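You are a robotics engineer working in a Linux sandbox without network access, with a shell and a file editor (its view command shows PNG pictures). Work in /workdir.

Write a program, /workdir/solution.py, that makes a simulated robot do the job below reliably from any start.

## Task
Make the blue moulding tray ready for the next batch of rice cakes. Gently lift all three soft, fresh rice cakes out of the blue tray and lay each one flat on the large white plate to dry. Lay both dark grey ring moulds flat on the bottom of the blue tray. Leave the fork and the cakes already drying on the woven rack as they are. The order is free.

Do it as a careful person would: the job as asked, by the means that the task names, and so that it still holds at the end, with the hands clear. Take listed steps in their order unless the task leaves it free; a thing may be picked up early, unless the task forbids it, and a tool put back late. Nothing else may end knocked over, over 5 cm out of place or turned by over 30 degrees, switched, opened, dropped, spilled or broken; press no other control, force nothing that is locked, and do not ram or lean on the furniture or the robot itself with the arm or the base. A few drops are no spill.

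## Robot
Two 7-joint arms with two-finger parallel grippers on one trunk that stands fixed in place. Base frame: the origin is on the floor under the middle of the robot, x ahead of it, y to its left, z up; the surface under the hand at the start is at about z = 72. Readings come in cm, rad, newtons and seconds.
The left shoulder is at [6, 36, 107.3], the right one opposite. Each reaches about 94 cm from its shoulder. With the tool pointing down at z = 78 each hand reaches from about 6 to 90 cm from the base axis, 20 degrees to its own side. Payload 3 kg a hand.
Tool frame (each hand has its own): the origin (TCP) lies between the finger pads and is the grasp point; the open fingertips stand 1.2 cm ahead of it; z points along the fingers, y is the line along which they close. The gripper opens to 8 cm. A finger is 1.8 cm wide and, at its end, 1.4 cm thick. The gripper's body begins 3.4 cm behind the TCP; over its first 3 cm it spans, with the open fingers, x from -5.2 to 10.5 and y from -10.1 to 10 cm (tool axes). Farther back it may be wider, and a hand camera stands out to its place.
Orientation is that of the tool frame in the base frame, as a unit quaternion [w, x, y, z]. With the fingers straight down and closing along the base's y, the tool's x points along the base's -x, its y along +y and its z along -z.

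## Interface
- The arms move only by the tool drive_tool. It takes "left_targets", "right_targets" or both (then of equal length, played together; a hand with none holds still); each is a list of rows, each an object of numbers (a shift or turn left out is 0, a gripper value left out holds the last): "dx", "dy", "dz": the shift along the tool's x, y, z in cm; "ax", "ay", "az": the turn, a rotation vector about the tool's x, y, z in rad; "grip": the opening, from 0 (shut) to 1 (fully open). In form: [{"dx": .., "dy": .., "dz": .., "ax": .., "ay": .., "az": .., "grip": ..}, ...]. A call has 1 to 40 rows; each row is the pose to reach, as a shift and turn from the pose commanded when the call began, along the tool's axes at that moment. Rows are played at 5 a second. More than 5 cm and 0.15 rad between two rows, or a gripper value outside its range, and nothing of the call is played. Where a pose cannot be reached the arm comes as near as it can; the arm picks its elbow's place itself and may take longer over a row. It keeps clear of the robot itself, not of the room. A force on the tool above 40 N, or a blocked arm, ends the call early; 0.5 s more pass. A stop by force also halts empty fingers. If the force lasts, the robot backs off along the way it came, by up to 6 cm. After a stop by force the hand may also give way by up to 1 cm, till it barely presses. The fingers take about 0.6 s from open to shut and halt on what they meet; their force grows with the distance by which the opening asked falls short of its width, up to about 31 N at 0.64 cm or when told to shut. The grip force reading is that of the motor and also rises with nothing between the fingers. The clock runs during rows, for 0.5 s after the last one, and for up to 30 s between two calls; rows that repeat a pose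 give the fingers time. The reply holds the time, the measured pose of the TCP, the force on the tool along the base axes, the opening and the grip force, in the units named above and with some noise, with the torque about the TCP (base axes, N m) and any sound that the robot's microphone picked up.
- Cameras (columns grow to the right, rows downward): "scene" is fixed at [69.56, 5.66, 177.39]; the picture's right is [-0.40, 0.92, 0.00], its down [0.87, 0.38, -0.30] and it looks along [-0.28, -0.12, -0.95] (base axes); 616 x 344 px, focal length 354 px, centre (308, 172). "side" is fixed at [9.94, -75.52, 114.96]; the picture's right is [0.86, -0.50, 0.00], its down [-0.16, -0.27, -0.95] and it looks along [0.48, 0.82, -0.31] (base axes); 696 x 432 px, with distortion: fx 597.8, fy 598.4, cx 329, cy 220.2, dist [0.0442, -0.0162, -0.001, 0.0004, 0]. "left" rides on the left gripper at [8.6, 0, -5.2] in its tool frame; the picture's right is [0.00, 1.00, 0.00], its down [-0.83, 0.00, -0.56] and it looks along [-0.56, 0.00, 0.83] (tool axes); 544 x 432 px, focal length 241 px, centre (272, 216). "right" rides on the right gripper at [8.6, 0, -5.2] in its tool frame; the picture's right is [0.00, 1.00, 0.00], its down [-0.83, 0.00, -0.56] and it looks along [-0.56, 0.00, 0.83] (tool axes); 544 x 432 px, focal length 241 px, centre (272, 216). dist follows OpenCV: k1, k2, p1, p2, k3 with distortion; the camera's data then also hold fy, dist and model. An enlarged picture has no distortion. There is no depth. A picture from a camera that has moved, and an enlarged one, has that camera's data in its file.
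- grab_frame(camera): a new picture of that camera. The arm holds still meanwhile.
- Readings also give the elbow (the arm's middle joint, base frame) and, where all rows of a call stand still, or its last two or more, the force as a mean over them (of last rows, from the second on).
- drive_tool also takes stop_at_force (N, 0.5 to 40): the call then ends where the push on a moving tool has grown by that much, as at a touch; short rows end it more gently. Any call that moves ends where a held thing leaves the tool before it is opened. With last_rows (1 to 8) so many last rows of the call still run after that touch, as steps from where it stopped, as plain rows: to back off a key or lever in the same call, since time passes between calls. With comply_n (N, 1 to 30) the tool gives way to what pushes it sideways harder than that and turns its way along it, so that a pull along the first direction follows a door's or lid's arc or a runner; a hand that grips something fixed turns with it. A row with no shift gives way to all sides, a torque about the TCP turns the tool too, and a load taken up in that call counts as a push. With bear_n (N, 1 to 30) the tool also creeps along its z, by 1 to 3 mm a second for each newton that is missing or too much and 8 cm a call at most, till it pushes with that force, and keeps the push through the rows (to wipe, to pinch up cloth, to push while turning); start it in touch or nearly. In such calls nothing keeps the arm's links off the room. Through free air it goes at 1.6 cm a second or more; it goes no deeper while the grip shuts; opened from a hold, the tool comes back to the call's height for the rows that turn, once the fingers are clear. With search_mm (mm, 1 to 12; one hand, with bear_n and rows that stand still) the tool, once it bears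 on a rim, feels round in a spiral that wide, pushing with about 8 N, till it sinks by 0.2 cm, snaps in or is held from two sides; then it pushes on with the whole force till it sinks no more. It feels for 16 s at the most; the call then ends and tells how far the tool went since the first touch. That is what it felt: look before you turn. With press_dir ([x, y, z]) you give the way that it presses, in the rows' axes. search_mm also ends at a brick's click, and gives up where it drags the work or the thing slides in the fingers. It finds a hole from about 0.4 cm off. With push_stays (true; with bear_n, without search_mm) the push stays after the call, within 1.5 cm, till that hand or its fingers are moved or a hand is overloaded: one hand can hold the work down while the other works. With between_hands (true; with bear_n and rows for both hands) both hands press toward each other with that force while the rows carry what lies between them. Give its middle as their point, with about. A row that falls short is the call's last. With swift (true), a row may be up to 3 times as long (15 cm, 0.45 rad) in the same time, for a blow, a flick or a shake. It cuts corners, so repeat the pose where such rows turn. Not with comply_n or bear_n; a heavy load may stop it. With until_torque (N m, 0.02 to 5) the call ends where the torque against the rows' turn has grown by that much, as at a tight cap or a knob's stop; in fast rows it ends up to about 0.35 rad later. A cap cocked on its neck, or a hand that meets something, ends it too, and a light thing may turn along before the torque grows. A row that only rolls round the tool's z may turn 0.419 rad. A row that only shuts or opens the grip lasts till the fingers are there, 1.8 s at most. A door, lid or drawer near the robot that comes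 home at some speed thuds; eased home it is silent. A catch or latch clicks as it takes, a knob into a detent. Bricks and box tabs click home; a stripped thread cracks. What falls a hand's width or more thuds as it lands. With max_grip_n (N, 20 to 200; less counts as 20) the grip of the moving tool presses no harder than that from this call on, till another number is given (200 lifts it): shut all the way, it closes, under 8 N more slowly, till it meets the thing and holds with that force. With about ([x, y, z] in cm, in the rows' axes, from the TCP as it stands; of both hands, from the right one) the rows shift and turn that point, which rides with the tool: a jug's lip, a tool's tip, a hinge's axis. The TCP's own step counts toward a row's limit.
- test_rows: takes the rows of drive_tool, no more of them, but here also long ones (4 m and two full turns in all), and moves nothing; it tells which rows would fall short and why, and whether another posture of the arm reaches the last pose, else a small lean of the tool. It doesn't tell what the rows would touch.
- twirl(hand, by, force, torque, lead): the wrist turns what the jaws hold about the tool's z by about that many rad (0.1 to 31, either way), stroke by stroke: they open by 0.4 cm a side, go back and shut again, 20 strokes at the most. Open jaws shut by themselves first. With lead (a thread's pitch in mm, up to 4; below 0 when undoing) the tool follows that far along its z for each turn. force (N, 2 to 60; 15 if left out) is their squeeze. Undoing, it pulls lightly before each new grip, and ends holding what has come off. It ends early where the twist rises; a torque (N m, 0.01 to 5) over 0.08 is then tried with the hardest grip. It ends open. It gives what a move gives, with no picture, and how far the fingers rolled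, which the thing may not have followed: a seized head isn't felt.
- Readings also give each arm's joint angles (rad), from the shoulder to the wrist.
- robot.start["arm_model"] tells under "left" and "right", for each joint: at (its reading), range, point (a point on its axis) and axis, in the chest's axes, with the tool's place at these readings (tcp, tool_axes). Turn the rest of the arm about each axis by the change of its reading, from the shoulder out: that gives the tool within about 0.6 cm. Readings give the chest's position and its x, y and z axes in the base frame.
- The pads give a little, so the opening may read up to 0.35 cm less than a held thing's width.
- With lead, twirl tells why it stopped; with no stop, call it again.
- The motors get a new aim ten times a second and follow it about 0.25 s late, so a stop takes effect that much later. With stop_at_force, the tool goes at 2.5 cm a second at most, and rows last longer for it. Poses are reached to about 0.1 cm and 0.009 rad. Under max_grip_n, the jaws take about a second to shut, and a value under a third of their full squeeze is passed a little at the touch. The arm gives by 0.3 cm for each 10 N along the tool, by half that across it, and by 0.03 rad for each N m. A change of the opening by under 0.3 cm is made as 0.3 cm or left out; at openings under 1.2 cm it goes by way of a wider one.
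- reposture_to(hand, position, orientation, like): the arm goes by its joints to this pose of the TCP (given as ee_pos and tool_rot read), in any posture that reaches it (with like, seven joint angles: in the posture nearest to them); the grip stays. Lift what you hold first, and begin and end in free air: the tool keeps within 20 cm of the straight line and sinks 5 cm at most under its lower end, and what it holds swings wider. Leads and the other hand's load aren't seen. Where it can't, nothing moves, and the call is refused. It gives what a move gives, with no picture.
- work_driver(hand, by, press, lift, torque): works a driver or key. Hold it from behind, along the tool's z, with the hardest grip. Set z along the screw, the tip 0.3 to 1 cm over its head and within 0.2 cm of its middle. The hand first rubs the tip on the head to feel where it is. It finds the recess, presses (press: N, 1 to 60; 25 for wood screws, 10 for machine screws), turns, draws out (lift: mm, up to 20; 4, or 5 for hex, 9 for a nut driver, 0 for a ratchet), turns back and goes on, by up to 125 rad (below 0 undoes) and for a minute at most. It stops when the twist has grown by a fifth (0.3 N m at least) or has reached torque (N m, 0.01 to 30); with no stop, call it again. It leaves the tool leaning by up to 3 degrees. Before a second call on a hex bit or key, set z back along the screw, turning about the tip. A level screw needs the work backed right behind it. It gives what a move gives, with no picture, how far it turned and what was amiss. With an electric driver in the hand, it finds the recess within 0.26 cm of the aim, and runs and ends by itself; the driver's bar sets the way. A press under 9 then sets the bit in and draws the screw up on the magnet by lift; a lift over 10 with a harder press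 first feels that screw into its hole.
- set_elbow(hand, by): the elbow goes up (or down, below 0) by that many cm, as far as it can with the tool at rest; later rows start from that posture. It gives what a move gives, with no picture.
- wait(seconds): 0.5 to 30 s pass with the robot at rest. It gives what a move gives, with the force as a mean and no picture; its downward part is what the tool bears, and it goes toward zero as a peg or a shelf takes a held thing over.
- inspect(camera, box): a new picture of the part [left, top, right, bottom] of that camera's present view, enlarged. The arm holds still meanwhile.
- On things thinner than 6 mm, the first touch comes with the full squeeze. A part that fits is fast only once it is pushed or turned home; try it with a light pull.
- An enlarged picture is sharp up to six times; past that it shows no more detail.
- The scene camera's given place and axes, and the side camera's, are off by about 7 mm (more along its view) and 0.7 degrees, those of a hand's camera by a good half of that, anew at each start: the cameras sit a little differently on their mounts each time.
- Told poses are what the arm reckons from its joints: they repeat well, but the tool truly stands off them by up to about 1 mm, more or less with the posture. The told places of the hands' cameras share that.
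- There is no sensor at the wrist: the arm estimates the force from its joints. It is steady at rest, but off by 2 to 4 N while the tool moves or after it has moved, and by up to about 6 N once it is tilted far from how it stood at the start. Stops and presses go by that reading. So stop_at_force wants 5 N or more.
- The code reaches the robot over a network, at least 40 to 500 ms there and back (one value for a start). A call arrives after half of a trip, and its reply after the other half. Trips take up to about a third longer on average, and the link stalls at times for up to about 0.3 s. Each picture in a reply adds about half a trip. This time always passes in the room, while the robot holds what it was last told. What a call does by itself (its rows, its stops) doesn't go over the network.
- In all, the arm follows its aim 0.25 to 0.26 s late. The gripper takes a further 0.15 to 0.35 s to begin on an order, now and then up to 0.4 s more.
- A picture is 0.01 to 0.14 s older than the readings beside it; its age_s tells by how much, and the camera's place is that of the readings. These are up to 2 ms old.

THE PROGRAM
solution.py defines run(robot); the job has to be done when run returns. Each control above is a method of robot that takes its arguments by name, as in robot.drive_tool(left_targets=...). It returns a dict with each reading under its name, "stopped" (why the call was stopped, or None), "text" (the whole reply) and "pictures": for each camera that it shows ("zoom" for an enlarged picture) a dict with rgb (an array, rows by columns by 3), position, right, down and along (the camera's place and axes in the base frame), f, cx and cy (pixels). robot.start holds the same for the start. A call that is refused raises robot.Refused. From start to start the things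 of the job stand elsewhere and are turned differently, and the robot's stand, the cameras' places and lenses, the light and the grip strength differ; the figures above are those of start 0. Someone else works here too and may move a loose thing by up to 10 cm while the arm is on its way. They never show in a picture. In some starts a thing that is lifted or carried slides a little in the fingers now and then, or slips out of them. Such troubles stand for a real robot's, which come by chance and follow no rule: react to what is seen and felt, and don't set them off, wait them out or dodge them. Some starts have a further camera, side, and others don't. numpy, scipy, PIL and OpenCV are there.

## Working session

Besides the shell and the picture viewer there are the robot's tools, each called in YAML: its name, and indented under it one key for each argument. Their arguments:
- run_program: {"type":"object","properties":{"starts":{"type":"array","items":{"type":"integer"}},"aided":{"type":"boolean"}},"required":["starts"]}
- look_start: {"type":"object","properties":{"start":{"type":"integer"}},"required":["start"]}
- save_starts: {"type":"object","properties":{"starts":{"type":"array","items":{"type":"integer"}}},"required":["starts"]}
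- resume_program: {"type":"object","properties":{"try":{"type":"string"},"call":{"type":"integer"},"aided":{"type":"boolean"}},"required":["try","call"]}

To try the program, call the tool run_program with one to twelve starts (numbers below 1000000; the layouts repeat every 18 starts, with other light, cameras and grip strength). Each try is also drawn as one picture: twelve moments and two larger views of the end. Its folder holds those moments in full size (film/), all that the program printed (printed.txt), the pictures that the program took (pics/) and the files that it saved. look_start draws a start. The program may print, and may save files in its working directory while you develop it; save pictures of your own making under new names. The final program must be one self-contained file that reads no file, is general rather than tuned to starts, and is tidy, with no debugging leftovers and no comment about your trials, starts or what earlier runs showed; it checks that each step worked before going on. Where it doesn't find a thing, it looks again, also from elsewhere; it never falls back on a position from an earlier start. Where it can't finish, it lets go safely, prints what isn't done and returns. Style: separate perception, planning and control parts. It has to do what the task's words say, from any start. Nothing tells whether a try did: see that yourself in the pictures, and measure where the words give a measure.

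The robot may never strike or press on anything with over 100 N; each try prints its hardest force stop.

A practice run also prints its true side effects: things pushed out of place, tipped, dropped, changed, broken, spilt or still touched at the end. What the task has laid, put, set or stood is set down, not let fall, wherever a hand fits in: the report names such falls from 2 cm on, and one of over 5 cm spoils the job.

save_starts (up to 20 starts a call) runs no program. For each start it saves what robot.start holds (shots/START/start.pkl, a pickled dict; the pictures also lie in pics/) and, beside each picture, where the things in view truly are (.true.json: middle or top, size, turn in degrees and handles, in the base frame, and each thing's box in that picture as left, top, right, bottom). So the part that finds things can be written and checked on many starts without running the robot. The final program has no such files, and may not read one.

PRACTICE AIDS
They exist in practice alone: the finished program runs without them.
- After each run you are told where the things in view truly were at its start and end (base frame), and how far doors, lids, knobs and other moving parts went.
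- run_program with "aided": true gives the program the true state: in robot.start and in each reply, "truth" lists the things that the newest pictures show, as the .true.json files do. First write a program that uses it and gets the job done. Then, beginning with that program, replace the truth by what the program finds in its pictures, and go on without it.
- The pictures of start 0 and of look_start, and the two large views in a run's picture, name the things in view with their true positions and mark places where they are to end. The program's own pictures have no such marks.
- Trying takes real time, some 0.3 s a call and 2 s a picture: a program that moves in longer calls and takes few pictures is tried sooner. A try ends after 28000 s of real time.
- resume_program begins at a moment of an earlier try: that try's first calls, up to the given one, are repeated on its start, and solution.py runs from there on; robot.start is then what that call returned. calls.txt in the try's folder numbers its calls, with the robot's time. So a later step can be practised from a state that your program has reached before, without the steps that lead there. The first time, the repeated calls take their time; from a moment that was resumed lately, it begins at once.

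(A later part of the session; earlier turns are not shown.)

```bash
cd /workdir && cat src/c_planning.py src/d_control.py
```

```text
# ------------------------------------------------------------------------------ planning

CARRY_Z = 80.3
FLOOR_GAP = 0.02
TILTS = [(0, 0.025), (0, -0.025)] + [(pitch, 0) for pitch in np.arange(-0.7, 0.35, 0.1)]
RAISES = [0.0, 0.35]
CROWDING_COSTS = {0.2: 12.0, 0.6: 2.5, 1.0: 1.0, 1.6: 0.4}
HIGHEST_COST = 14.0


@dataclass
class Pose:
    """A pose of the TCP. Its angles are heading, pitch and roll. With all three 0 the fingers
    point down and the camera looks ahead; a pitch below 0 raises the camera."""
    position: np.ndarray
    angles: np.ndarray

    def raised(self, by):
        return Pose(self.position + [0, 0, by], self.angles)

    def aloft(self):
        """The pose itself, or straight above it at the height at which things are carried."""
        return self.raised(max(CARRY_Z - self.position[2], 0))


def rotation(angles):
    return Rotation.from_euler("ZYX", np.multiply(angles, [1, -1, 1])).as_matrix() * [-1, 1, -1]


def shoulder(side):
    return SHOULDER * [1, SIDES[side], 1]


def middle_heading(side, position):
    """The heading in the middle of the range through which the wrist can turn at a place."""
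    offset = position - shoulder(side)
    return np.arctan2(offset[..., 1], offset[..., 0]) - SIDES[side] * WRIST_TURN_MIDDLE


def reachable(side, position, angles):
    along = rotation(angles)[..., 2]
    offset = position - shoulder(side)
    aside = offset - along * (offset * along).sum(-1, keepdims=True)
    aside /= np.linalg.norm(aside, axis=-1, keepdims=True)
    stretch = np.linalg.norm(offset - WRIST_BACK * along - WRIST_ASIDE * aside, axis=-1)
    return ((WRIST_REACH[0] < stretch) & (stretch < WRIST_REACH[1])
            & (np.abs(angles[..., 0] - middle_heading(side, position)) < WRIST_TURN))


def camera_pose(xy, z, pitch):
    """The pose that puts the hand's camera at a place."""
    angles = np.array([0.0, pitch, 0.0])
    return Pose(at_height(xy, z) - rotation(angles) @ CAMERA_PLACE, angles)


def park_pose(side):
    return Pose(np.array([45.0, 45.0 * SIDES[side], 105.0]), np.zeros(3))


def hand_outline(narrow, wide):
    """Points on the underside of the hand, with the fingers anywhere between two openings."""
    def slab(x_range, y_range, z, step):
        ticks = [np.linspace(low, high, int(np.ceil((high - low) / step)) + 1)
                 for low, high in (x_range, y_range)]
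        return at_height(list(product(*ticks)), z)

    finger = np.concatenate([slab((-half, half), (narrow / 2, wide / 2 + thickness), z, step)
                             for z, half, thickness, step in
                             ((1.2, 0.9, 1.4, 0.5), (-0.4, 1.0, 1.9, 1.0), (-1.9, 1.3, 2.6, 1.0))])
    body = [slab((-2.0, 2.0), (-9.6, 9.6), -3.45, 1.0), slab((-3.2, 3.2), (-10.1, 10.1), -4.5, 2.0),
            slab((-5.2, -3.2), (-5.0, 5.0), -4.5, 1.2), slab((3.2, 10.3), (-2.5, 2.5), -4.9, 1.2)]
    return np.concatenate([finger, finger * [1, -1, 1], *body])


class Terrain:
    """A height map of all that the hand could meet round a place."""
    HALF, STEP = 30, 0.2

    def __init__(self, scene, centre, without=None):
        xy = grid(centre, self.HALF, self.STEP)
        self.corner = xy[0, 0]
        height = np.full(xy.shape[:2], RACK_Z)
        for dish in scene.dishes.values():
            height = np.maximum(height, np.where(dish.inset(xy) > 0, dish.height(xy), 0))
        for thing in scene.things:
            if thing is not without:
                covered = distance(xy, thing.xy) < thing.kind.radius
                height[covered] = np.maximum(height[covered], thing.ground + thing.kind.height)
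        for points in scene.clutter.values():
            np.maximum.at(height, self._cells(points), points[:, 2])
        self.widened = {margin: cv2.dilate(height, disc(margin, self.STEP))
                        for margin in CROWDING_COSTS}

    def _cells(self, points):
        cells = np.round((points[..., :2] - self.corner) / self.STEP).astype(int)
        cells = np.clip(cells, 0, round(2 * self.HALF / self.STEP))
        return cells[..., 0], cells[..., 1]

    def crowding(self, points):
        """For each set of points, a cost that grows as they come near to anything."""
        cells = self._cells(points)
        return sum(cost * np.clip((self.widened[margin][cells] - points[..., 2]).max(-1) / 0.3, 0, 1)
                   for margin, cost in CROWDING_COSTS.items())


class HandPlanner:
    """Chooses how the hand of one side stands on the ground with its fingers round a place.
    It prefers room, an upright hand, and angles like the given ones. Balks are earlier poses
    that could not be taken; their headings are shunned."""

    def __init__(self, side, terrain, narrow, wide, like, balks):
        self.side, self.terrain, self.balks = side, terrain, balks
        options = np.array([(heading, *tilt, lift) for heading, tilt, lift in
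                            product(np.arange(-4.5, 4.6, 0.15), TILTS, RAISES)])
        costs = np.abs(options - [*like, 0]) @ [0.12, 5.0, 80.0, 14.0]
        order = np.argsort(costs)
        self.angles, self.raises, self.costs = options[order, :3], options[order, 3], costs[order]
        turns = rotation(self.angles)
        self.outlines = hand_outline(narrow, wide) @ turns.transpose(0, 2, 1)
        self.offsets = -0.55 * turns[..., 2]
        self.offsets[:, 2] = FLOOR_GAP + self.raises - self.outlines[..., 2].min(1)

    def best(self, xy, ground):
        """The cheapest pose and its cost; None and infinity where there is none."""
        positions = at_height(xy, ground) + self.offsets
        costs = self.costs.copy()
        for balk in self.balks:
            if distance(balk.position, xy) < 2:
                costs += 4 * (np.abs(np.sin(self.angles[:, 0] - balk.angles[0])) < 0.4)
        options = np.flatnonzero(reachable(self.side, positions, self.angles))
        pose, least = None, HIGHEST_COST
        for batch in np.split(options, range(60, len(options), 60)):
            if not len(batch) or self.costs[batch[0]] >= least:
                break
            totals = costs[batch] + self.terrain.crowding(self.outlines[batch] + positions[batch, None])
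            if totals.min() < least:
                chosen = batch[totals.argmin()]
                pose, least = Pose(positions[chosen], self.angles[chosen]), totals.min()
        return pose, least if pose else np.inf


def plan_grasp(scene, thing, side, heading, balks):
    """The pose in which to take a thing, and its cost."""
    terrain = Terrain(scene, thing.xy, without=thing)
    planner = HandPlanner(side, terrain, 2 * thing.kind.radius, thing.kind.approach,
                          (heading, 0, 0), balks)
    return planner.best(thing.xy, thing.ground)


def spot_options(scene, kind):
    """Places in the destination where a thing could lie flat, and a cost for each."""
    dish = scene.dishes[kind.destination]
    if kind is CAKE:
        radii = np.array([2.0, 3.7, 4.2, 4.9])
        spots = (dish.xy + radii[:, None, None] * circle(18)).reshape(-1, 2)
        return spots, np.repeat([0.0, 0.0, 0.5, 4.0], 18)
    spots = dish.xy + grid((0, 0), 10, 2.5).reshape(-1, 2) @ dish.axes
    spots = spots[dish.inset(spots) > dish.floor_inset + kind.radius + 1.0]
    return spots, 0.05 * distance(spots, dish.xy)


def gap_cost(gap):
    """The cost of a gap between a laid thing and its neighbour."""
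    return np.interp(gap, [0.1, 0.5, 1.3, 3.0], [4 * HIGHEST_COST, 3.0, 0.3, 0.0])


def plan_set_down(scene, kind, side, like, balks):
    """The pose in which to lay a thing down so that room is left for those still to come."""
    dish, laid = scene.dishes[kind.destination], scene.on(kind.destination)
    spots, costs = spot_options(scene, kind)
    for thing in laid:
        costs = costs + gap_cost(distance(spots, thing.xy) - kind.radius - thing.kind.radius)
    clutter = scene.clutter.get(kind.destination, [])
    if len(clutter):
        costs = costs + gap_cost(distance(spots[:, None], clutter).min(1) - kind.radius - 0.3)
    spots, costs = spots[costs < HIGHEST_COST], costs[costs < HIGHEST_COST]
    planner = HandPlanner(side, Terrain(scene, dish.xy), kind.release - 1.4, kind.release, like, balks)
    plans = [planner.best(spot, scene.ground(kind.destination, spot)) for spot in spots]
    costs = costs + [cost for _, cost in plans]
    if not np.isfinite(costs).any():
        raise StepFailed(f"no free place in reach for a {kind.name}")
    costs = np.minimum(costs, 3 * HIGHEST_COST)
    to_come = np.clip(kind.count - sum(thing.kind is kind for thing in laid), 1, len(spots))
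    sets = np.array(list(combinations(range(len(spots)), to_come)))
    totals = costs[sets].sum(1)
    for first, second in combinations(sets.T, 2):
        totals += gap_cost(distance(spots[first], spots[second]) - 2 * kind.radius)
    chosen = [plans[index][0] for index in sets[totals.argmin()] if plans[index][0]]
    return min(chosen, key=lambda pose: (pose.angles[1], -distance(pose.position, shoulder(side))))


def lies_well(scene, thing):
    """Whether a thing lies on the level floor of its destination, and on nothing else."""
    if thing.support != thing.kind.destination:
        return False
    dish = scene.dishes[thing.support]
    overhang = 0.9 if thing.kind is CAKE else 0.2
    return (dish.inset(thing.xy) > dish.floor_inset + thing.kind.radius - overhang
            and all(distance(thing.xy, other.xy) > 0.85 * (thing.kind.radius + other.kind.radius)
                    for other in scene.on(thing.support) if other is not thing))


def nearer_side(*places):
    return min(SIDES, key=lambda side: distance(np.array(places), shoulder(side)).max())


def eased_path(poses, step, turn):
    """Poses along straight legs that start and end gently, at most step and turn apart."""
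    knots = np.array([[*pose.position, *pose.angles] for pose in poses])
    legs = np.diff(knots, axis=0)
    efforts = np.maximum(np.linalg.norm(legs[:, :3], axis=1) / step,
                         np.abs(legs[:, 3:]).sum(1) / turn)
    marks = np.concatenate([[0], np.cumsum(efforts + 1e-6)])
    speeds = np.ones(int(np.ceil(marks[-1])) + 3)
    for count, share in enumerate((0.25, 0.5, 0.75)[:len(speeds) // 2]):
        speeds[[count, -1 - count]] = share
    samples = np.cumsum(speeds) * marks[-1] / speeds.sum()
    rows = np.column_stack([np.interp(samples, marks, column) for column in knots.T])
    return [Pose(row[:3], row[3:]) for row in rows]


# ------------------------------------------------------------------------------- control

FREE, LOADED, CAREFUL, CREEP = (4.0, 0.13), (1.8, 0.1), (0.5, 0.03), (0.15, 0.03)
ROWS_PER_CALL, TURN_PER_CALL = 40, 2.6
TOUCH_FORCE, BUMP_FORCE, GRIP_FORCE = 5, 10, 20


class Arm:
    """One arm with its gripper and its camera. Paces are (cm, rad) for each row."""

    def __init__(self, robot, side):
        self.robot, self.side, self.readings = robot, side, robot.start
        self.mount_errors = []
        self.load = None

    @property
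    def pose(self):
        position = np.array(self.readings[f"{self.side}_ee_pos"], float)
        turn = Rotation.from_quat(np.roll(self.readings[f"{self.side}_tool_rot"], -1)).as_matrix()
        angles = Rotation.from_matrix(turn * [-1, 1, -1]).as_euler("ZYX") * [1, -1, 1]
        middle = middle_heading(self.side, position)
        angles[0] = middle + (angles[0] - middle + np.pi) % (2 * np.pi) - np.pi
        return Pose(position, angles)

    @property
    def opening(self):
        return self.readings[f"{self.side}_width"]

    def look(self):
        picture = self.robot.grab_frame(camera=self.side)["pictures"][self.side]
        if self.opening > FULL_OPENING - 0.15 and len(self.mount_errors) < 4:
            self.mount_errors.append(measure_mount_error(picture, FULL_OPENING))
        mount_error = max(self.mount_errors, key=lambda entry: entry[1], default=[np.zeros(3)])[0]
        return View(picture, mount_error, self.opening, self.load is not None)

    def _drive(self, rows, **options):
        self.readings = self.robot.drive_tool(**{f"{self.side}_targets": rows}, **options)
        return not self.readings["stopped"]

    def follow(self, poses, pace, **options):
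        """Go through the poses. False if the robot ended the move early."""
        path = eased_path([self.pose, *poses], *pace)
        while path:
            start, rows = self.pose, []
            into_tool = rotation(start.angles).T
            while path and len(rows) < ROWS_PER_CALL and (
                    not rows or np.abs(path[0].angles - start.angles).sum() < TURN_PER_CALL):
                pose = path.pop(0)
                shift = into_tool @ (pose.position - start.position)
                turn = Rotation.from_matrix(into_tool @ rotation(pose.angles)).as_rotvec()
                rows.append(dict(zip(("dx", "dy", "dz", "ax", "ay", "az"), map(float, [*shift, *turn]))))
            if not self._drive(rows, **options):
                return False
        return True

    def travel(self, goal):
        """Go to a pose in free air, over all that stands on the work top."""
        arrived = self.follow([self.pose.aloft(), goal.aloft()], LOADED if self.load else FREE)
        if not arrived or np.linalg.norm(self.pose.position - goal.aloft().position) > 1.5:
            raise StepFailed(f"the {self.side} hand did not get to where it was sent")

    def rise(self, by):
        return self.follow([self.pose.raised(by)], CAREFUL)

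    def touch_down(self, goal):
        """Lower the hand onto the ground at a pose. False if it met something well above that."""
        self.follow([goal.raised(1.2)], CAREFUL, stop_at_force=BUMP_FORCE)
        for _ in range(2):
            self.follow([goal.raised(-0.7)], CREEP, stop_at_force=TOUCH_FORCE)
            if self.pose.position[2] < goal.position[2] + 0.6:
                return True
        return False

    def set_opening(self, width):
        self._drive([{"grip": width / FULL_OPENING}] * 2, max_grip_n=GRIP_FORCE)
```

```bash
cd /workdir && cat src/e_job.py; cat dev/hook.py dev/build.sh; ls dev runs
```

```text
# ----------------------------------------------------------------------------------- job

SURVEY_Z = 112.0
FIRST_LOOKS = [((55, -3), -0.1), ((35, -5), -0.35)]
FURTHER_LOOKS = [((62, -14), -0.1), ((35, 7), -0.35), ((35, -17), -0.35), ((26, -5), -0.45),
                 ((60, 14), -0.2), ((48, -5), -0.45)]
SPARE_TRIES = 6


class Job:
    def __init__(self, robot):
        self.arms = {side: Arm(robot, side) for side in SIDES}
        self.arm = self.arms["left"]
        self.scene = Scene()
        self.drying = None
        self.left_lying = None
        self.balks = []
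        self.grip_view = None

    def use(self, side):
        """Work with this arm; the other one is parked first."""
        if side != self.arm.side:
            self.arm.travel(park_pose(self.arm.side))
            self.arm = self.arms[side]

    def survey(self):
        """Look over the whole work place, from further places while something is missing."""
        views = []
        looks = sorted(FIRST_LOOKS, key=lambda look: distance(look[0], self.arm.pose.position))
        for xy, pitch in looks + FURTHER_LOOKS:
            pose = camera_pose(xy, SURVEY_Z, pitch)
            if not reachable(self.arm.side, pose.position, pose.angles):
                self.use(nearer_side(xy))
            self.arm.travel(pose)
            views.append(self.arm.look())
            if len(views) >= len(FIRST_LOOKS):
                self.scene = read_scene(views, self.drying)
                if not missing(self.scene):
                    break
        if self.drying is None:
            self.drying = self.scene.clutter["rack"]

    def waiting(self):
        """The things still to be laid. One that has fallen is laid anew, wherever it lies."""
        def fell(thing):
            return self.left_lying is not None and all(
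                distance(thing.xy, other.xy) > 1.5 for other in self.left_lying)

        return [thing for thing in self.scene.things if thing.kind.destination in self.scene.dishes
                and (fell(thing) or not lies_well(self.scene, thing))]

    def choose(self, things):
        """The thing that is easiest to take, the side that takes it, and the pose."""
        choices = []
        for thing in things:
            side = nearer_side(thing.xy, self.scene.dishes[thing.kind.destination].xy)
            rest = replace(self.scene, things=[t for t in self.scene.things if t is not thing])
            set_down = plan_set_down(rest, thing.kind, side, (0, 0, 0), self.balks)
            pose, cost = plan_grasp(self.scene, thing, side, set_down.angles[0], self.balks)
            choices.append((cost, thing, side, pose))
        _, thing, side, pose = min(choices, key=lambda choice: choice[0])
        if pose is None:
            raise StepFailed(f"no way to take a {thing.kind.name}")
        return thing, side, pose

    def approach(self, thing, pose):
        """Bring the hand above a thing and look closely. Gives the thing as seen, and the grasp."""
        for _ in range(3):
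            self.arm.travel(pose)
            view = self.arm.look()
            seen = [other for other in observe(view, self.scene, thing.support, [thing.kind], True)
                    if distance(other.xy, thing.xy) < 1.5]
            if not seen:
                raise StepFailed(f"the {thing.kind.name} is not where it was")
            thing, hover = seen[0], pose
            pose, _ = plan_grasp(self.scene, thing, self.arm.side, hover.angles[0], self.balks)
            if pose is None:
                raise StepFailed(f"no way to take the {thing.kind.name}")
            if np.abs(pose.angles - hover.angles).sum() < 0.5:
                break
        return thing, pose

    def lower(self, pose):
        self.arm.travel(pose)
        if not self.arm.touch_down(pose):
            self.balks.append(pose)
            raise StepFailed("the hand met something on its way down")

    def take(self, thing, pose):
        arm, kind = self.arm, thing.kind
        arm.set_opening(kind.approach)
        self.lower(pose)
        arm.rise(FLOOR_GAP)
        self.scene.things.remove(thing)
        for hold in (kind.hold, kind.hold - 0.35) if kind is CAKE else (kind.hold,):
            arm.set_opening(hold)
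            arm.load = kind
            self.grip_view = arm.look()
            arm.rise(1.6)
            if self.holds(arm.look(), most_slide=0.8):
                return
            arm.rise(-1.6)
        self.balks.append(pose)
        raise StepFailed(f"the {kind.name} did not come up with the hand")

    def holds(self, view, most_slide=1.5):
        """Whether the load is still in the hand: a ring keeps it open, a cake is seen in it."""
        if self.arm.load is RING:
            return self.arm.opening > RING.radius
        slide, self.grip_view = measure_slide(self.grip_view, view), view
        return slide is not None and slide < most_slide

    def carry_to(self, pose):
        """Carry the load to a pose and look from there."""
        kind, arrived = self.arm.load, True
        try:
            self.arm.travel(pose)
        except StepFailed:
            arrived = False
        view = self.arm.look()
        if not self.holds(view):
            self.arm.load, self.left_lying = None, list(self.scene.things)
            raise StepFailed(f"the {kind.name} slipped out of the hand")
        return view if arrived else None

    def find_again(self, name, view):
        """Find a dish that has been moved, and what lies in it, with the load in the hand."""
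        known = len(self.scene.on(name))
        poses = [self.arm.pose.raised(9)] + [camera_pose(xy, SURVEY_Z, pitch) for xy, pitch in
                                             sorted(FIRST_LOOKS + FURTHER_LOOKS, key=lambda look:
                                                    distance(look[0], self.scene.dishes[name].xy))]
        poses = [pose for pose in poses if reachable(self.arm.side, pose.position, pose.angles)]
        while True:
            dish = view and FIND_DISH[name](view)
            if dish:
                self.scene.dishes[name] = dish
                self.scene.clear(name)
                if len(observe(view, self.scene, name, (CAKE, RING))) >= known:
                    return
            if not poses:
                raise StepFailed(f"the {name} is not to be found")
            view = self.carry_to(poses.pop(0))

    def lay(self, like):
        """Carry the load to its destination, look there, and set it down."""
        arm, kind = self.arm, self.arm.load
        for _ in range(6):
            hover = plan_set_down(self.scene, kind, arm.side, like, self.balks)
            view = self.carry_to(hover)
            if view is None:
                continue
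            if not confirm_dish(view, self.scene, kind.destination):
                self.find_again(kind.destination, view)
                continue
            observe(view, self.scene, kind.destination, [kind])
            like = (hover.angles[0], *like[1:])
            pose = plan_set_down(self.scene, kind, arm.side, like, self.balks)
            self.lower(pose)
            self.left_lying = None
            return
        raise StepFailed(f"the {kind.name} could not be brought to the {kind.destination}")

    def let_go(self, origin):
        """Open the hand and raise it. A load that is not on the ground goes back to its origin."""
        arm = self.arm
        if arm.load:
            if origin:
                arm.follow([arm.pose.aloft(), origin.aloft()], LOADED)
                arm.touch_down(origin)
            arm.set_opening(arm.load.release)
            arm.load = None
        arm.follow([arm.pose.raised(2.5)], CAREFUL)
        arm.follow([arm.pose.aloft()], LOADED)
        arm.set_opening(FULL_OPENING)

    def transfer(self, things):
        thing, side, pose = self.choose(things)
        self.use(side)
        thing, pose = self.approach(thing, pose)
        origin = None
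        try:
            self.take(thing, pose)
            origin = pose
            self.lay(pose.angles)
            origin = None
        finally:
            self.let_go(origin)

    def work(self):
        self.use("right")
        tries = {kind: kind.count + SPARE_TRIES for kind in (CAKE, RING)}
        while True:
            self.survey()
            waiting = [thing for thing in self.waiting() if tries[thing.kind]]
            if not waiting:
                return
            kind = CAKE if any(thing.kind is CAKE for thing in waiting) else RING
            tries[kind] -= 1
            try:
                self.transfer([thing for thing in waiting if thing.kind is kind])
            except StepFailed as failure:
                print(f"Looking again: {failure}.")

    def shortcomings(self):
        return ([f"{name} not found" for name in missing(self.scene)]
                + [f"a {thing.kind.name} does not lie well in the {thing.kind.destination}"
                   for thing in self.scene.things if not lies_well(self.scene, thing)])


def run(robot):
    job = Job(robot)
    try:
        job.work()
        job.arm.travel(park_pose(job.arm.side))
    except (StepFailed, robot.Refused) as failure:
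        print(f"Stopped: {failure}.")
    shortcomings = job.shortcomings()
    print("Not done: " + "; ".join(shortcomings) + "." if shortcomings else
          "Done: the cakes lie on the plate and the rings in the tray.")


# ---- dev hook
import pickle, traceback, time as _time
np.set_printoptions(precision=2, suppress=True, linewidth=200)
_log = []
def LOG(*a):
    _log.append(' '.join(str(x) for x in a))
    with open('log.txt', 'a') as f: f.write(_log[-1] + '\n')
class _Spy:
    def __init__(s, r): s.r = r; s.n = 0; s.start = r.start; s.Refused = r.Refused
    def grab_frame(s, camera):
        s.n += 1; rep = s.r.grab_frame(camera=camera)
        t = [(x['name'][:5], x.get('centre', x.get('top'))) for x in rep.get('truth', []) if 'drying' not in x['name']]
        LOG(s.n, 'LOOK', camera, t)
        return rep
    def drive_tool(s, **k):
        s.n += 1; rep = s.r.drive_tool(**k); h = 'left' if 'left_targets' in k else 'right'
        q = Rotation.from_quat(np.roll(rep[h + '_tool_rot'], -1)).as_matrix()
        a = Rotation.from_matrix(q * [-1, 1, -1]).as_euler('ZYX') * [1, -1, 1]
        LOG(s.n, 't', rep['clock'], h[0], len(k[h + '_targets']), {x: y for x, y in k.items() if 'targets' not in x} or '', rep[h + '_ee_pos'], a, 'F', rep[h + '_contact_force'], 'w', rep[h + '_width'], rep[h + '_finger_force'], (rep['stopped'] or '')[:110], [l for l in rep['text'].split('\n') if 'sound' in l.lower() or 'short' in l.lower()] or '')
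        return rep
def _wrap(name, fmt):
    f = globals()[name]
    def g(*a, **k):
        t = _time.process_time(); r = f(*a, **k); LOG('  ', name, fmt(r, *a), 'cpu %.1f' % (_time.process_time() - t)); return r
    globals()[name] = g
_th = lambda ts: [(t.kind.name[:4], t.support, str(t.xy), round(float(t.match), 2)) for t in ts]
_wrap('read_scene', lambda r, *a: (r.dishes, _th(r.things)))
_wrap('plan_grasp', lambda r, *a: r)
_wrap('plan_set_down', lambda r, *a: r)
_wrap('confirm_dish', lambda r, v, sc, n: (r, sc.dishes[n]))
_wrap('measure_mount_error', lambda r, *a: r)
_obs = observe
def observe(view, scene, support, kinds, close=False):
    r = _obs(view, scene, support, kinds, close)
    if view.position[2] < 100: LOG('   observe', support, _th(r), len(scene.clutter.get(support, [])))
    return r
_run = run
_print = print
def print(*a): LOG('PRINT', *a); _print(*a)
def run(robot):
    try: _run(_Spy(robot))
    except Exception:
        LOG(traceback.format_exc()); raise
#!/bin/bash
# build.sh [dev-hook files...]: final file when no hook is given
cd /workdir
if [ $# -eq 0 ]; then cat src/[a-e]_*.py | grep -v '# DEV$' > solution.py; else cat src/[a-e]_*.py "$@" > solution.py; fi
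python3 -m pyflakes solution.py 2>/dev/null; python3 -c "import ast;ast.parse(open('solution.py').read())"; wc -l solution.py
dev:
build.sh
exp_body.py
exp_hold.py
geo.py
hook.py
lib.py
m.png
m2.png
mont.py
ov.py
ov0.png
ov1.png
ov2.png
t1.py
t2.py
t3.py
t4.py
t5.py
t6.py
t7.py
t8.py
t9.py
tc.py
tcol.py
tfit.py
tp.py
tq.py

runs:
002_start0
003_start0
004_start0
005_start19
005_start20
005_start21
005_start23
005_start25
005_start26
005_start27
005_start29
005_start30
005_start31
005_start34
005_start35
006_start0
006_start19
006_start23
007_start23
008_start19
008_start20
008_start21
008_start22
008_start24
008_start25
008_start26
008_start28
```

View /workdir/start0/pics/000_scene.png

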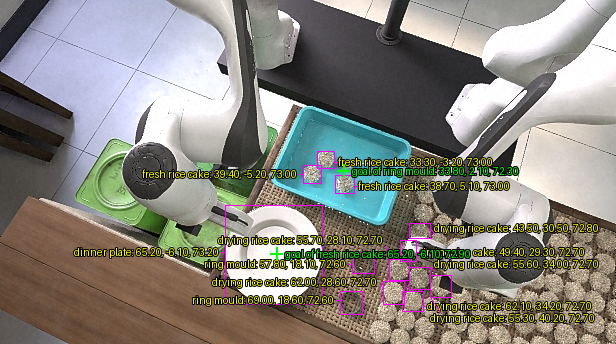

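```bash
cd /workdir && cat dev/exp_hold.py; cat runs/008_start19/log.txt | cut -c1-220 | head -80; ls runs/008_start19/pics | head -40
```

```text
def _run(robot):
    seed = int(abs(robot.start['right_ee_pos'][0] * 100 + robot.start['left_ee_pos'][1] * 1000))
    rng = np.random.default_rng(seed)
    job = Job(robot); job.use('right'); arm = job.arm
    def cake_truth(xy):
        rep = robot.r.grab_frame(camera='right')
        c = min((t for t in rep['truth'] if t['name'] == 'fresh rice cake'), key=lambda t: distance(t['centre'], xy))
        return c
    for k in range(3):
        job.survey()
        things = [t for t in job.waiting() if t.kind is CAKE and t.support == 'tray']
        try:
            thing, side, pose = job.choose(things); thing, pose = job.approach(thing, pose)
        except StepFailed as e:
            LOG('fail', e); continue
        w = [4.55, 4.35, 4.15][(k + seed) % 3]
        arm.set_opening(CAKE.approach); job.lower(pose)
        c0 = cake_truth(pose.position); z0 = arm.pose.position[2]
        arm.set_opening(w); arm.load = CAKE; job.scene.things.remove(thing)
        job.grip_view = arm.look(); wr = arm.opening
        rel = lambda: round(cake_truth(arm.pose.position)['centre'][2] - arm.pose.position[2] - (c0['centre'][2] - z0), 2)
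        arm.rise(1.6); r1 = rel(); job.holds(arm.look())
        r2 = r3 = c1 = None
        if r1 > -1.2:
            hover = plan_set_down(job.scene, CAKE, 'right', pose.angles, [])
            arm.follow([arm.pose.aloft()], LOADED); r2 = rel()
            arm.travel(hover); r3 = rel(); view = arm.look(); job.holds(view)
            pl = find_plate(view)
            if pl and distance(pl.xy, job.scene.dishes['plate'].xy) > 2: job.scene.dishes['plate'] = pl; hover = plan_set_down(job.scene, CAKE, 'right', hover.angles, [])
            job.lower(hover)
        job.let_go(None)
        c1 = cake_truth(arm.pose.position)
        LOG('RESULT w', w, wr, 'angles', pose.angles, 'z-tcp', round(c0['centre'][2] - z0, 2), 'off', (np.array(c0['centre'][:2]) - pose.position[:2]), 'sag', r1, r2, r3, 'top', round(c0['top_z'] - c0['centre'][2], 1), round(c1['top_z'] - c1['centre'][2], 1), c1['centre'])
    arm.travel(park_pose('right'))
1 t 2.9 l 11  [44.93, 44.97, 104.99] [ 0. -0. -0.] F [0.7, -0.3, -2.4] w 7.99 0.0  
2 t 5.9 r 11  [63.1, -2.98, 105.95] [ 0.  -0.1 -0. ] F [-0.2, 0.4, -0.3] w 7.99 0.1  
3 LOOK right [('fresh', [33.3, -13.2, 73.0]), ('dinne', [75.1, -11.8, 73.5]), ('fresh', [39.4, -15.2, 73.0]), ('fresh', [38.7, -4.9, 73.0]), ('ring ', [53.8, -2.3, 72.6]), ('blue ', [33.8, -8.0, 72.3]), ('ring ', [74.9, 
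   measure_mount_error (array([ 0.2 ,  0.03, -0.18]), np.float64(0.48430538177490234)) cpu 0.2
4 t 8.9 r 9  [41.27, -4.93, 104.21] [-0.   -0.35  0.01] F [0.4, 1.5, -0.9] w 7.99 0.0  
5 LOOK right [('fresh', [33.3, -13.2, 73.0]), ('dinne', [75.1, -11.8, 73.5]), ('fresh', [39.4, -15.2, 73.0]), ('fresh', [38.7, -4.9, 73.0]), ('ring ', [53.8, -2.3, 72.6]), ('blue ', [33.8, -8.0, 72.3]), ('ring ', [74.9, 
   measure_mount_error (array([ 0.2 ,  0.03, -0.18]), np.float64(0.4923439919948578)) cpu 0.1
   read_scene ({'tray': Tray(xy=array([33.83, -7.68]), yaw=np.float64(1.5913995911084204)), 'plate': Plate(xy=array([ 75.05, -11.37]))}, [('rice', 'tray', '[ 33.39 -12.95]', 1.0), ('rice', 'tray', '[ 39.45 -14.96]', 1.0)
   plan_set_down Pose(position=array([73.26, -8.26, 74.17]), angles=array([-1.05, -0.2 ,  0.  ])) cpu 0.4
   plan_grasp (Pose(position=array([ 33.39, -12.95,  73.57]), angles=array([-1.05, -0.  ,  0.  ])), np.float64(0.4000000000000006)) cpu 0.0
   plan_set_down Pose(position=array([73.26, -8.26, 74.17]), angles=array([-1.05, -0.2 ,  0.  ])) cpu 0.4
   plan_grasp (Pose(position=array([ 39.41, -14.93,  73.65]), angles=array([-0.6,  0.1,  0. ])), np.float64(0.6387295197709546)) cpu 0.0
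   plan_set_down Pose(position=array([73.26, -8.26, 74.17]), angles=array([-1.05, -0.2 ,  0.  ])) cpu 0.5
   plan_grasp (Pose(position=array([38.46, -4.85, 73.57]), angles=array([-0.15, -0.  ,  0.  ])), np.float64(0.1080000000000008)) cpu 0.0
6 t 14.1 r 10  [38.31, -4.89, 80.34] [-0.15 -0.01 -0.  ] F [-0.7, -0.3, -0.2] w 7.99 0.1  
7 LOOK right [('fresh', [33.3, -13.2, 73.0]), ('dinne', [75.1, -11.8, 73.5]), ('fresh', [39.4, -15.2, 73.0]), ('fresh', [38.7, -4.9, 73.0]), ('ring ', [53.8, -2.3, 72.6]), ('blue ', [33.8, -8.0, 72.3]), ('ring ', [74.9, 
   measure_mount_error (array([ 0.21,  0.03, -0.19]), np.float64(0.5521292686462402)) cpu 0.1
   observe tray [('rice', 'tray', '[ 39.43 -15.05]', 0.88), ('rice', 'tray', '[ 33.37 -13.  ]', 1.0), ('rice', 'tray', '[38.41 -4.94]', 0.98)] 603
   plan_grasp (Pose(position=array([38.41, -4.94, 73.57]), angles=array([-0.15, -0.  ,  0.  ])), np.float64(5.551115123125783e-16)) cpu 0.0
8 t 15.9 r 2 {'max_grip_n': 20} [38.33, -4.94, 80.34] [-0.15 -0.01 -0.  ] F [-0.5, -0.2, -0.3] w 6.41 0.0  
9 t 17.5 r 4  [38.45, -4.94, 80.35] [-0.16  0.   -0.  ] F [-0.8, 0.0, -0.6] w 6.41 0.1  
10 t 21.2 r 15 {'stop_at_force': 10} [38.4, -4.95, 74.68] [-0.14  0.   -0.  ] F [0.5, 0.8, -0.1] w 6.41 0.2  
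11 t 24.4 r 16 {'stop_at_force': 5} [38.41, -4.95, 73.6] [-0.15  0.    0.  ] F [-0.3, 0.7, 0.5] w 6.41 0.0 stopped in row 12 (right hand): the force on the tool changed by as much as was asked; the commanded pose now  
12 t 26.9 r 2 {'max_grip_n': 20} [38.42, -4.95, 73.6] [-0.15  0.    0.  ] F [0.0, 0.7, 0.2] w 4.14 0.0  
13 LOOK right [('fresh', [33.3, -13.2, 73.0]), ('dinne', [75.1, -11.8, 73.5]), ('fresh', [39.4, -15.2, 73.0]), ('fresh', [38.7, -4.9, 73.0]), ('ring ', [53.8, -2.3, 72.6]), ('blue ', [33.9, -7.9, 72.3]), ('ring ', [74.9,
14 t 29.4 r 7  [38.36, -4.95, 75.2] [-0.15  0.    0.  ] F [-0.2, 0.4, -0.6] w 4.32 0.1  
15 LOOK right [('fresh', [33.3, -13.2, 73.0]), ('dinne', [75.1, -11.8, 73.5]), ('fresh', [39.4, -15.2, 73.0]), ('fresh', [38.6, -5.0, 74.1]), ('ring ', [53.8, -2.3, 72.6]), ('blue ', [33.9, -7.9, 72.3]), ('ring ', [74.9,
NCC 0.68 1 -7
   plan_set_down Pose(position=array([73.26, -8.26, 74.17]), angles=array([-1.05, -0.2 ,  0.  ])) cpu 0.5
16 t 32.5 r 6  [38.46, -4.96, 80.25] [-0.15  0.    0.  ] F [-0.6, 1.5, -0.6] w 4.32 0.2  
17 t 38.1 r 23  [73.14, -8.41, 80.22] [-1.05 -0.2  -0.  ] F [-0.6, 1.0, 0.4] w 4.32 0.7  
18 LOOK right [('fresh', [33.3, -13.2, 73.0]), ('dinne', [75.1, -11.8, 73.5]), ('fresh', [39.4, -15.2, 73.0]), ('fresh', [73.3, -8.5, 79.0]), ('ring ', [53.8, -2.3, 72.6]), ('blue ', [33.9, -7.9, 72.3]), ('ring ', [74.9,
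NCC 0.3 15 35
19 t 40.4 r 4  [73.33, -8.31, 80.26] [-1.05 -0.2  -0.  ] F [-0.1, 0.9, 0.3] w 4.32 0.7  
20 t 43.7 r 13 {'stop_at_force': 10} [73.26, -8.24, 75.39] [-1.05 -0.2  -0.  ] F [0.4, 0.3, -0.1] w 4.32 0.6  
21 t 46.6 r 16 {'stop_at_force': 5} [73.26, -8.25, 74.35] [-1.05 -0.2   0.  ] F [-1.0, 1.3, 0.0] w 4.32 0.3 stopped in row 11 (right hand): the force on the tool changed by as much as was asked; the commanded pose now  
22 t 48.1 r 2 {'max_grip_n': 20} [73.25, -8.24, 74.38] [-1.05 -0.19 -0.  ] F [-0.7, 1.5, 0.9] w 5.62 0.0  
23 t 50.6 r 9  [73.25, -8.22, 76.84] [-1.05 -0.2  -0.01] F [-0.1, 0.2, -1.0] w 5.62 0.1  
24 t 52.4 r 5  [73.25, -8.26, 80.32] [-1.05 -0.2  -0.01] F [-0.5, 1.7, -1.1] w 5.62 0.1  
25 t 53.9 r 2 {'max_grip_n': 20} [73.25, -8.25, 80.27] [-1.05 -0.2  -0.01] F [-0.2, 1.7, -0.9] w 7.99 0.1  
RESULT w 4.35 4.14 angles [-0.15 -0.    0.  ] z-tcp -0.6 off [0.29 0.04] sag -0.5 -0.55 -0.72 top 1.1 1.1 [73.4, -8.2, 73.5]
26 t 57.3 r 12  [62.96, -3.04, 105.89] [ 0.   -0.09  0.01] F [-0.1, 0.0, 0.5] w 7.99 0.1  
27 LOOK right [('fresh', [33.3, -13.2, 73.0]), ('dinne', [75.1, -11.8, 73.5]), ('fresh', [39.4, -15.2, 73.0]), ('fresh', [73.4, -8.2, 73.5]), ('ring ', [53.8, -2.3, 72.6]), ('blue ', [33.9, -7.9, 72.3]), ('ring ', [74.9,
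   measure_mount_error (array([ 0.2 ,  0.03, -0.18]), np.float64(0.4848020076751709)) cpu 0.1
28 t 60.3 r 9  [41.24, -4.94, 104.17] [-0.   -0.35 -0.  ] F [0.5, 0.6, -0.2] w 7.99 0.1  
29 LOOK right [('fresh', [33.3, -13.2, 73.0]), ('dinne', [75.1, -11.8, 73.5]), ('fresh', [39.4, -15.2, 73.0]), ('fresh', [73.4, -8.2, 73.5]), ('ring ', [53.8, -2.3, 72.6]), ('blue ', [33.9, -7.9, 72.3]), ('ring ', [74.9,
   read_scene ({'tray': Tray(xy=array([33.81, -7.63]), yaw=np.float64(1.5928966568901162)), 'plate': Plate(xy=array([ 75.05, -11.3 ]))}, [('rice', 'tray', '[ 33.4  -12.87]', 1.0), ('rice', 'tray', '[ 39.48 -14.92]', 1.0)
   plan_set_down Pose(position=array([ 73.26, -14.41,  74.17]), angles=array([ 1.05, -0.2 ,  0.  ])) cpu 0.3
   plan_grasp (Pose(position=array([ 33.4 , -12.87,  73.57]), angles=array([ 2.1, -0. ,  0. ])), np.float64(0.5260000000000009)) cpu 0.0
   plan_set_down Pose(position=array([ 73.26, -14.41,  74.17]), angles=array([ 1.05, -0.2 ,  0.  ])) cpu 0.3
   plan_grasp (Pose(position=array([ 39.43, -14.89,  73.65]), angles=array([ 2.55, -0.1 ,  0.  ])), np.float64(0.764729519770956)) cpu 0.0
30 t 67.3 r 22  [33.3, -12.81, 80.36] [2.1  0.01 0.01] F [0.6, 1.0, -0.6] w 7.99 0.0  
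31 LOOK right [('fresh', [33.3, -13.2, 73.0]), ('dinne', [75.1, -11.8, 73.5]), ('fresh', [39.4, -15.2, 73.0]), ('fresh', [73.4, -8.2, 73.5]), ('ring ', [53.8, -2.3, 72.6]), ('blue ', [33.9, -7.9, 72.3]), ('ring ', [74.9,
   observe tray [('rice', 'tray', '[ 33.4 -13.2]', 0.98), ('rice', 'tray', '[ 39.44 -15.2 ]', 1.0)] 447
   plan_grasp (Pose(position=array([ 33.4 , -13.2 ,  73.57]), angles=array([ 2.1, -0. ,  0. ])), np.float64(0.4000000000000006)) cpu 0.0
32 t 69.0 r 2 {'max_grip_n': 20} [33.3, -12.82, 80.37] [2.1  0.01 0.01] F [0.6, 1.0, -0.6] w 6.41 0.1  
33 t 70.5 r 4  [33.39, -13.21, 80.31] [ 2.1 -0.  -0. ] F [0.2, 0.9, -0.7] w 6.41 0.0  
34 t 74.2 r 15 {'stop_at_force': 10} [33.41, -13.2, 74.8] [ 2.1 -0.  -0. ] F [-0.6, 1.3, -0.4] w 6.41 0.0  
35 t 77.5 r 16 {'stop_at_force': 5} [33.43, -13.2, 73.56] [ 2.1 -0.  -0. ] F [0.4, 0.5, 0.6] w 6.41 0.1 stopped in row 13 (right hand): the force on the tool changed by as much as was asked; the commanded pose now  
36 t 80.1 r 2 {'max_grip_n': 20} [33.39, -13.19, 73.57] [ 2.1 -0.  -0. ] F [0.3, 0.8, -0.5] w 4.25 0.4  
37 LOOK right [('fresh', [33.3, -13.2, 73.0]), ('dinne', [75.1, -11.8, 73.5]), ('fresh', [39.4, -15.2, 73.0]), ('fresh', [73.4, -8.2, 73.5]), ('ring ', [53.8, -2.3, 72.6]), ('blue ', [33.9, -7.9, 72.3]), ('ring ', [74.9,
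38 t 82.5 r 7  [33.41, -13.17, 75.18] [ 2.1 -0.  -0. ] F [-0.4, 0.0, 0.0] w 4.14 0.6  
39 LOOK right [('fresh', [33.3, -13.2, 74.4]), ('dinne', [75.1, -11.8, 73.5]), ('fresh', [39.4, -15.2, 73.0]), ('fresh', [73.4, -8.2, 73.5]), ('ring ', [53.8, -2.3, 72.6]), ('blue ', [33.9, -7.9, 72.3]), ('ring ', [74.9,
NCC 0.87 0 -5
   plan_set_down Pose(position=array([ 73.26, -14.41,  74.17]), angles=array([ 1.05, -0.2 ,  0.  ])) cpu 0.3
40 t 85.5 r 6  [33.4, -13.16, 80.27] [ 2.1 -0.  -0. ] F [0.0, 0.4, -1.6] w 4.14 0.1  
41 t 91.7 r 26  [73.25, -14.28, 80.18] [ 1.05 -0.2   0.  ] F [-0.2, 0.0, -1.4] w 4.14 0.4  
42 LOOK right [('fresh', [73.2, -14.4, 79.4]), ('dinne', [75.1, -11.8, 73.5]), ('fresh', [39.4, -15.2, 73.0]), ('fresh', [73.4, -8.2, 73.5]), ('ring ', [53.8, -2.3, 72.6]), ('blue ', [33.9, -7.9, 72.3]), ('ring ', [74.9,
NCC 0.74 -1 -2
43 t 94.0 r 4  [73.32, -14.42, 80.31] [ 1.05 -0.2  -0.  ] F [-0.5, 0.1, -1.2] w 4.14 0.3  
44 t 97.3 r 13 {'stop_at_force': 10} [73.22, -14.44, 75.43] [ 1.05 -0.2  -0.  ] F [-0.2, 0.3, 0.3] w 4.14 0.2  
45 t 100.4 r 17 {'stop_at_force': 5} [73.26, -14.43, 74.35] [ 1.05 -0.2  -0.  ] F [-0.6, 0.5, 1.7] w 4.14 0.2 stopped in row 12 (right hand): the force on the tool changed by as much as was asked; the commanded pose now 
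46 t 101.7 r 2 {'max_grip_n': 20} [73.26, -14.44, 74.36] [ 1.05 -0.2  -0.  ] F [-0.5, 0.4, 1.3] w 5.54 0.1  
47 t 104.2 r 9  [73.26, -14.42, 76.83] [ 1.05 -0.2  -0.  ] F [-0.1, -0.2, -0.1] w 5.54 0.0  
48 t 106.0 r 5  [73.25, -14.42, 80.29] [ 1.05 -0.2  -0.  ] F [0.3, 0.2, -0.4] w 5.54 0.0  
49 t 107.5 r 2 {'max_grip_n': 20} [73.24, -14.43, 80.28] [ 1.05 -0.2  -0.  ] F [0.1, 0.2, -0.5] w 7.96 0.0  
RESULT w 4.15 4.25 angles [ 2.1 -0.   0. ] z-tcp -0.56 off [-0.1  0.1] sag -0.22 -0.21 -0.22 top 1.0 1.1 [73.1, -14.6, 73.4]
50 t 111.0 r 12  [63.1, -3.12, 106.02] [ 0.   -0.1   0.01] F [0.0, 1.4, 0.6] w 7.96 0.0  
51 LOOK right [('fresh', [73.1, -14.6, 73.4]), ('dinne', [75.1, -11.8, 73.5]), ('fresh', [39.4, -15.2, 73.0]), ('fresh', [73.3, -8.2, 73.5]), ('ring ', [53.8, -2.3, 72.6]), ('blue ', [33.9, -7.9, 72.3]), ('ring ', [74.9,
52 t 113.8 r 9  [41.4, -5.1, 104.13] [ 0.01 -0.34 -0.  ] F [0.9, -0.2, -0.2] w 7.96 0.1  
000_left.json
000_left.png
000_right.json
000_right.png
000_scene.json
000_scene.png
000_side.json
000_side.png
004_right.json
004_right.png
006_right.json
006_right.png
009_right.json
009_right.png
015_right.json
015_right.png
018_right.json
018_right.png
020_right.json
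020_right.png
021_right.json
021_right.png
024_right.json
024_right.png
027_right.json
027_right.png
028_right.json
028_right.png
038_right.json
038_right.png
041_right.json
041_right.png
043_right.json
043_right.png
046_right.json
046_right.png
052_right.json
052_right.png
055_right.json
055_right.png
```

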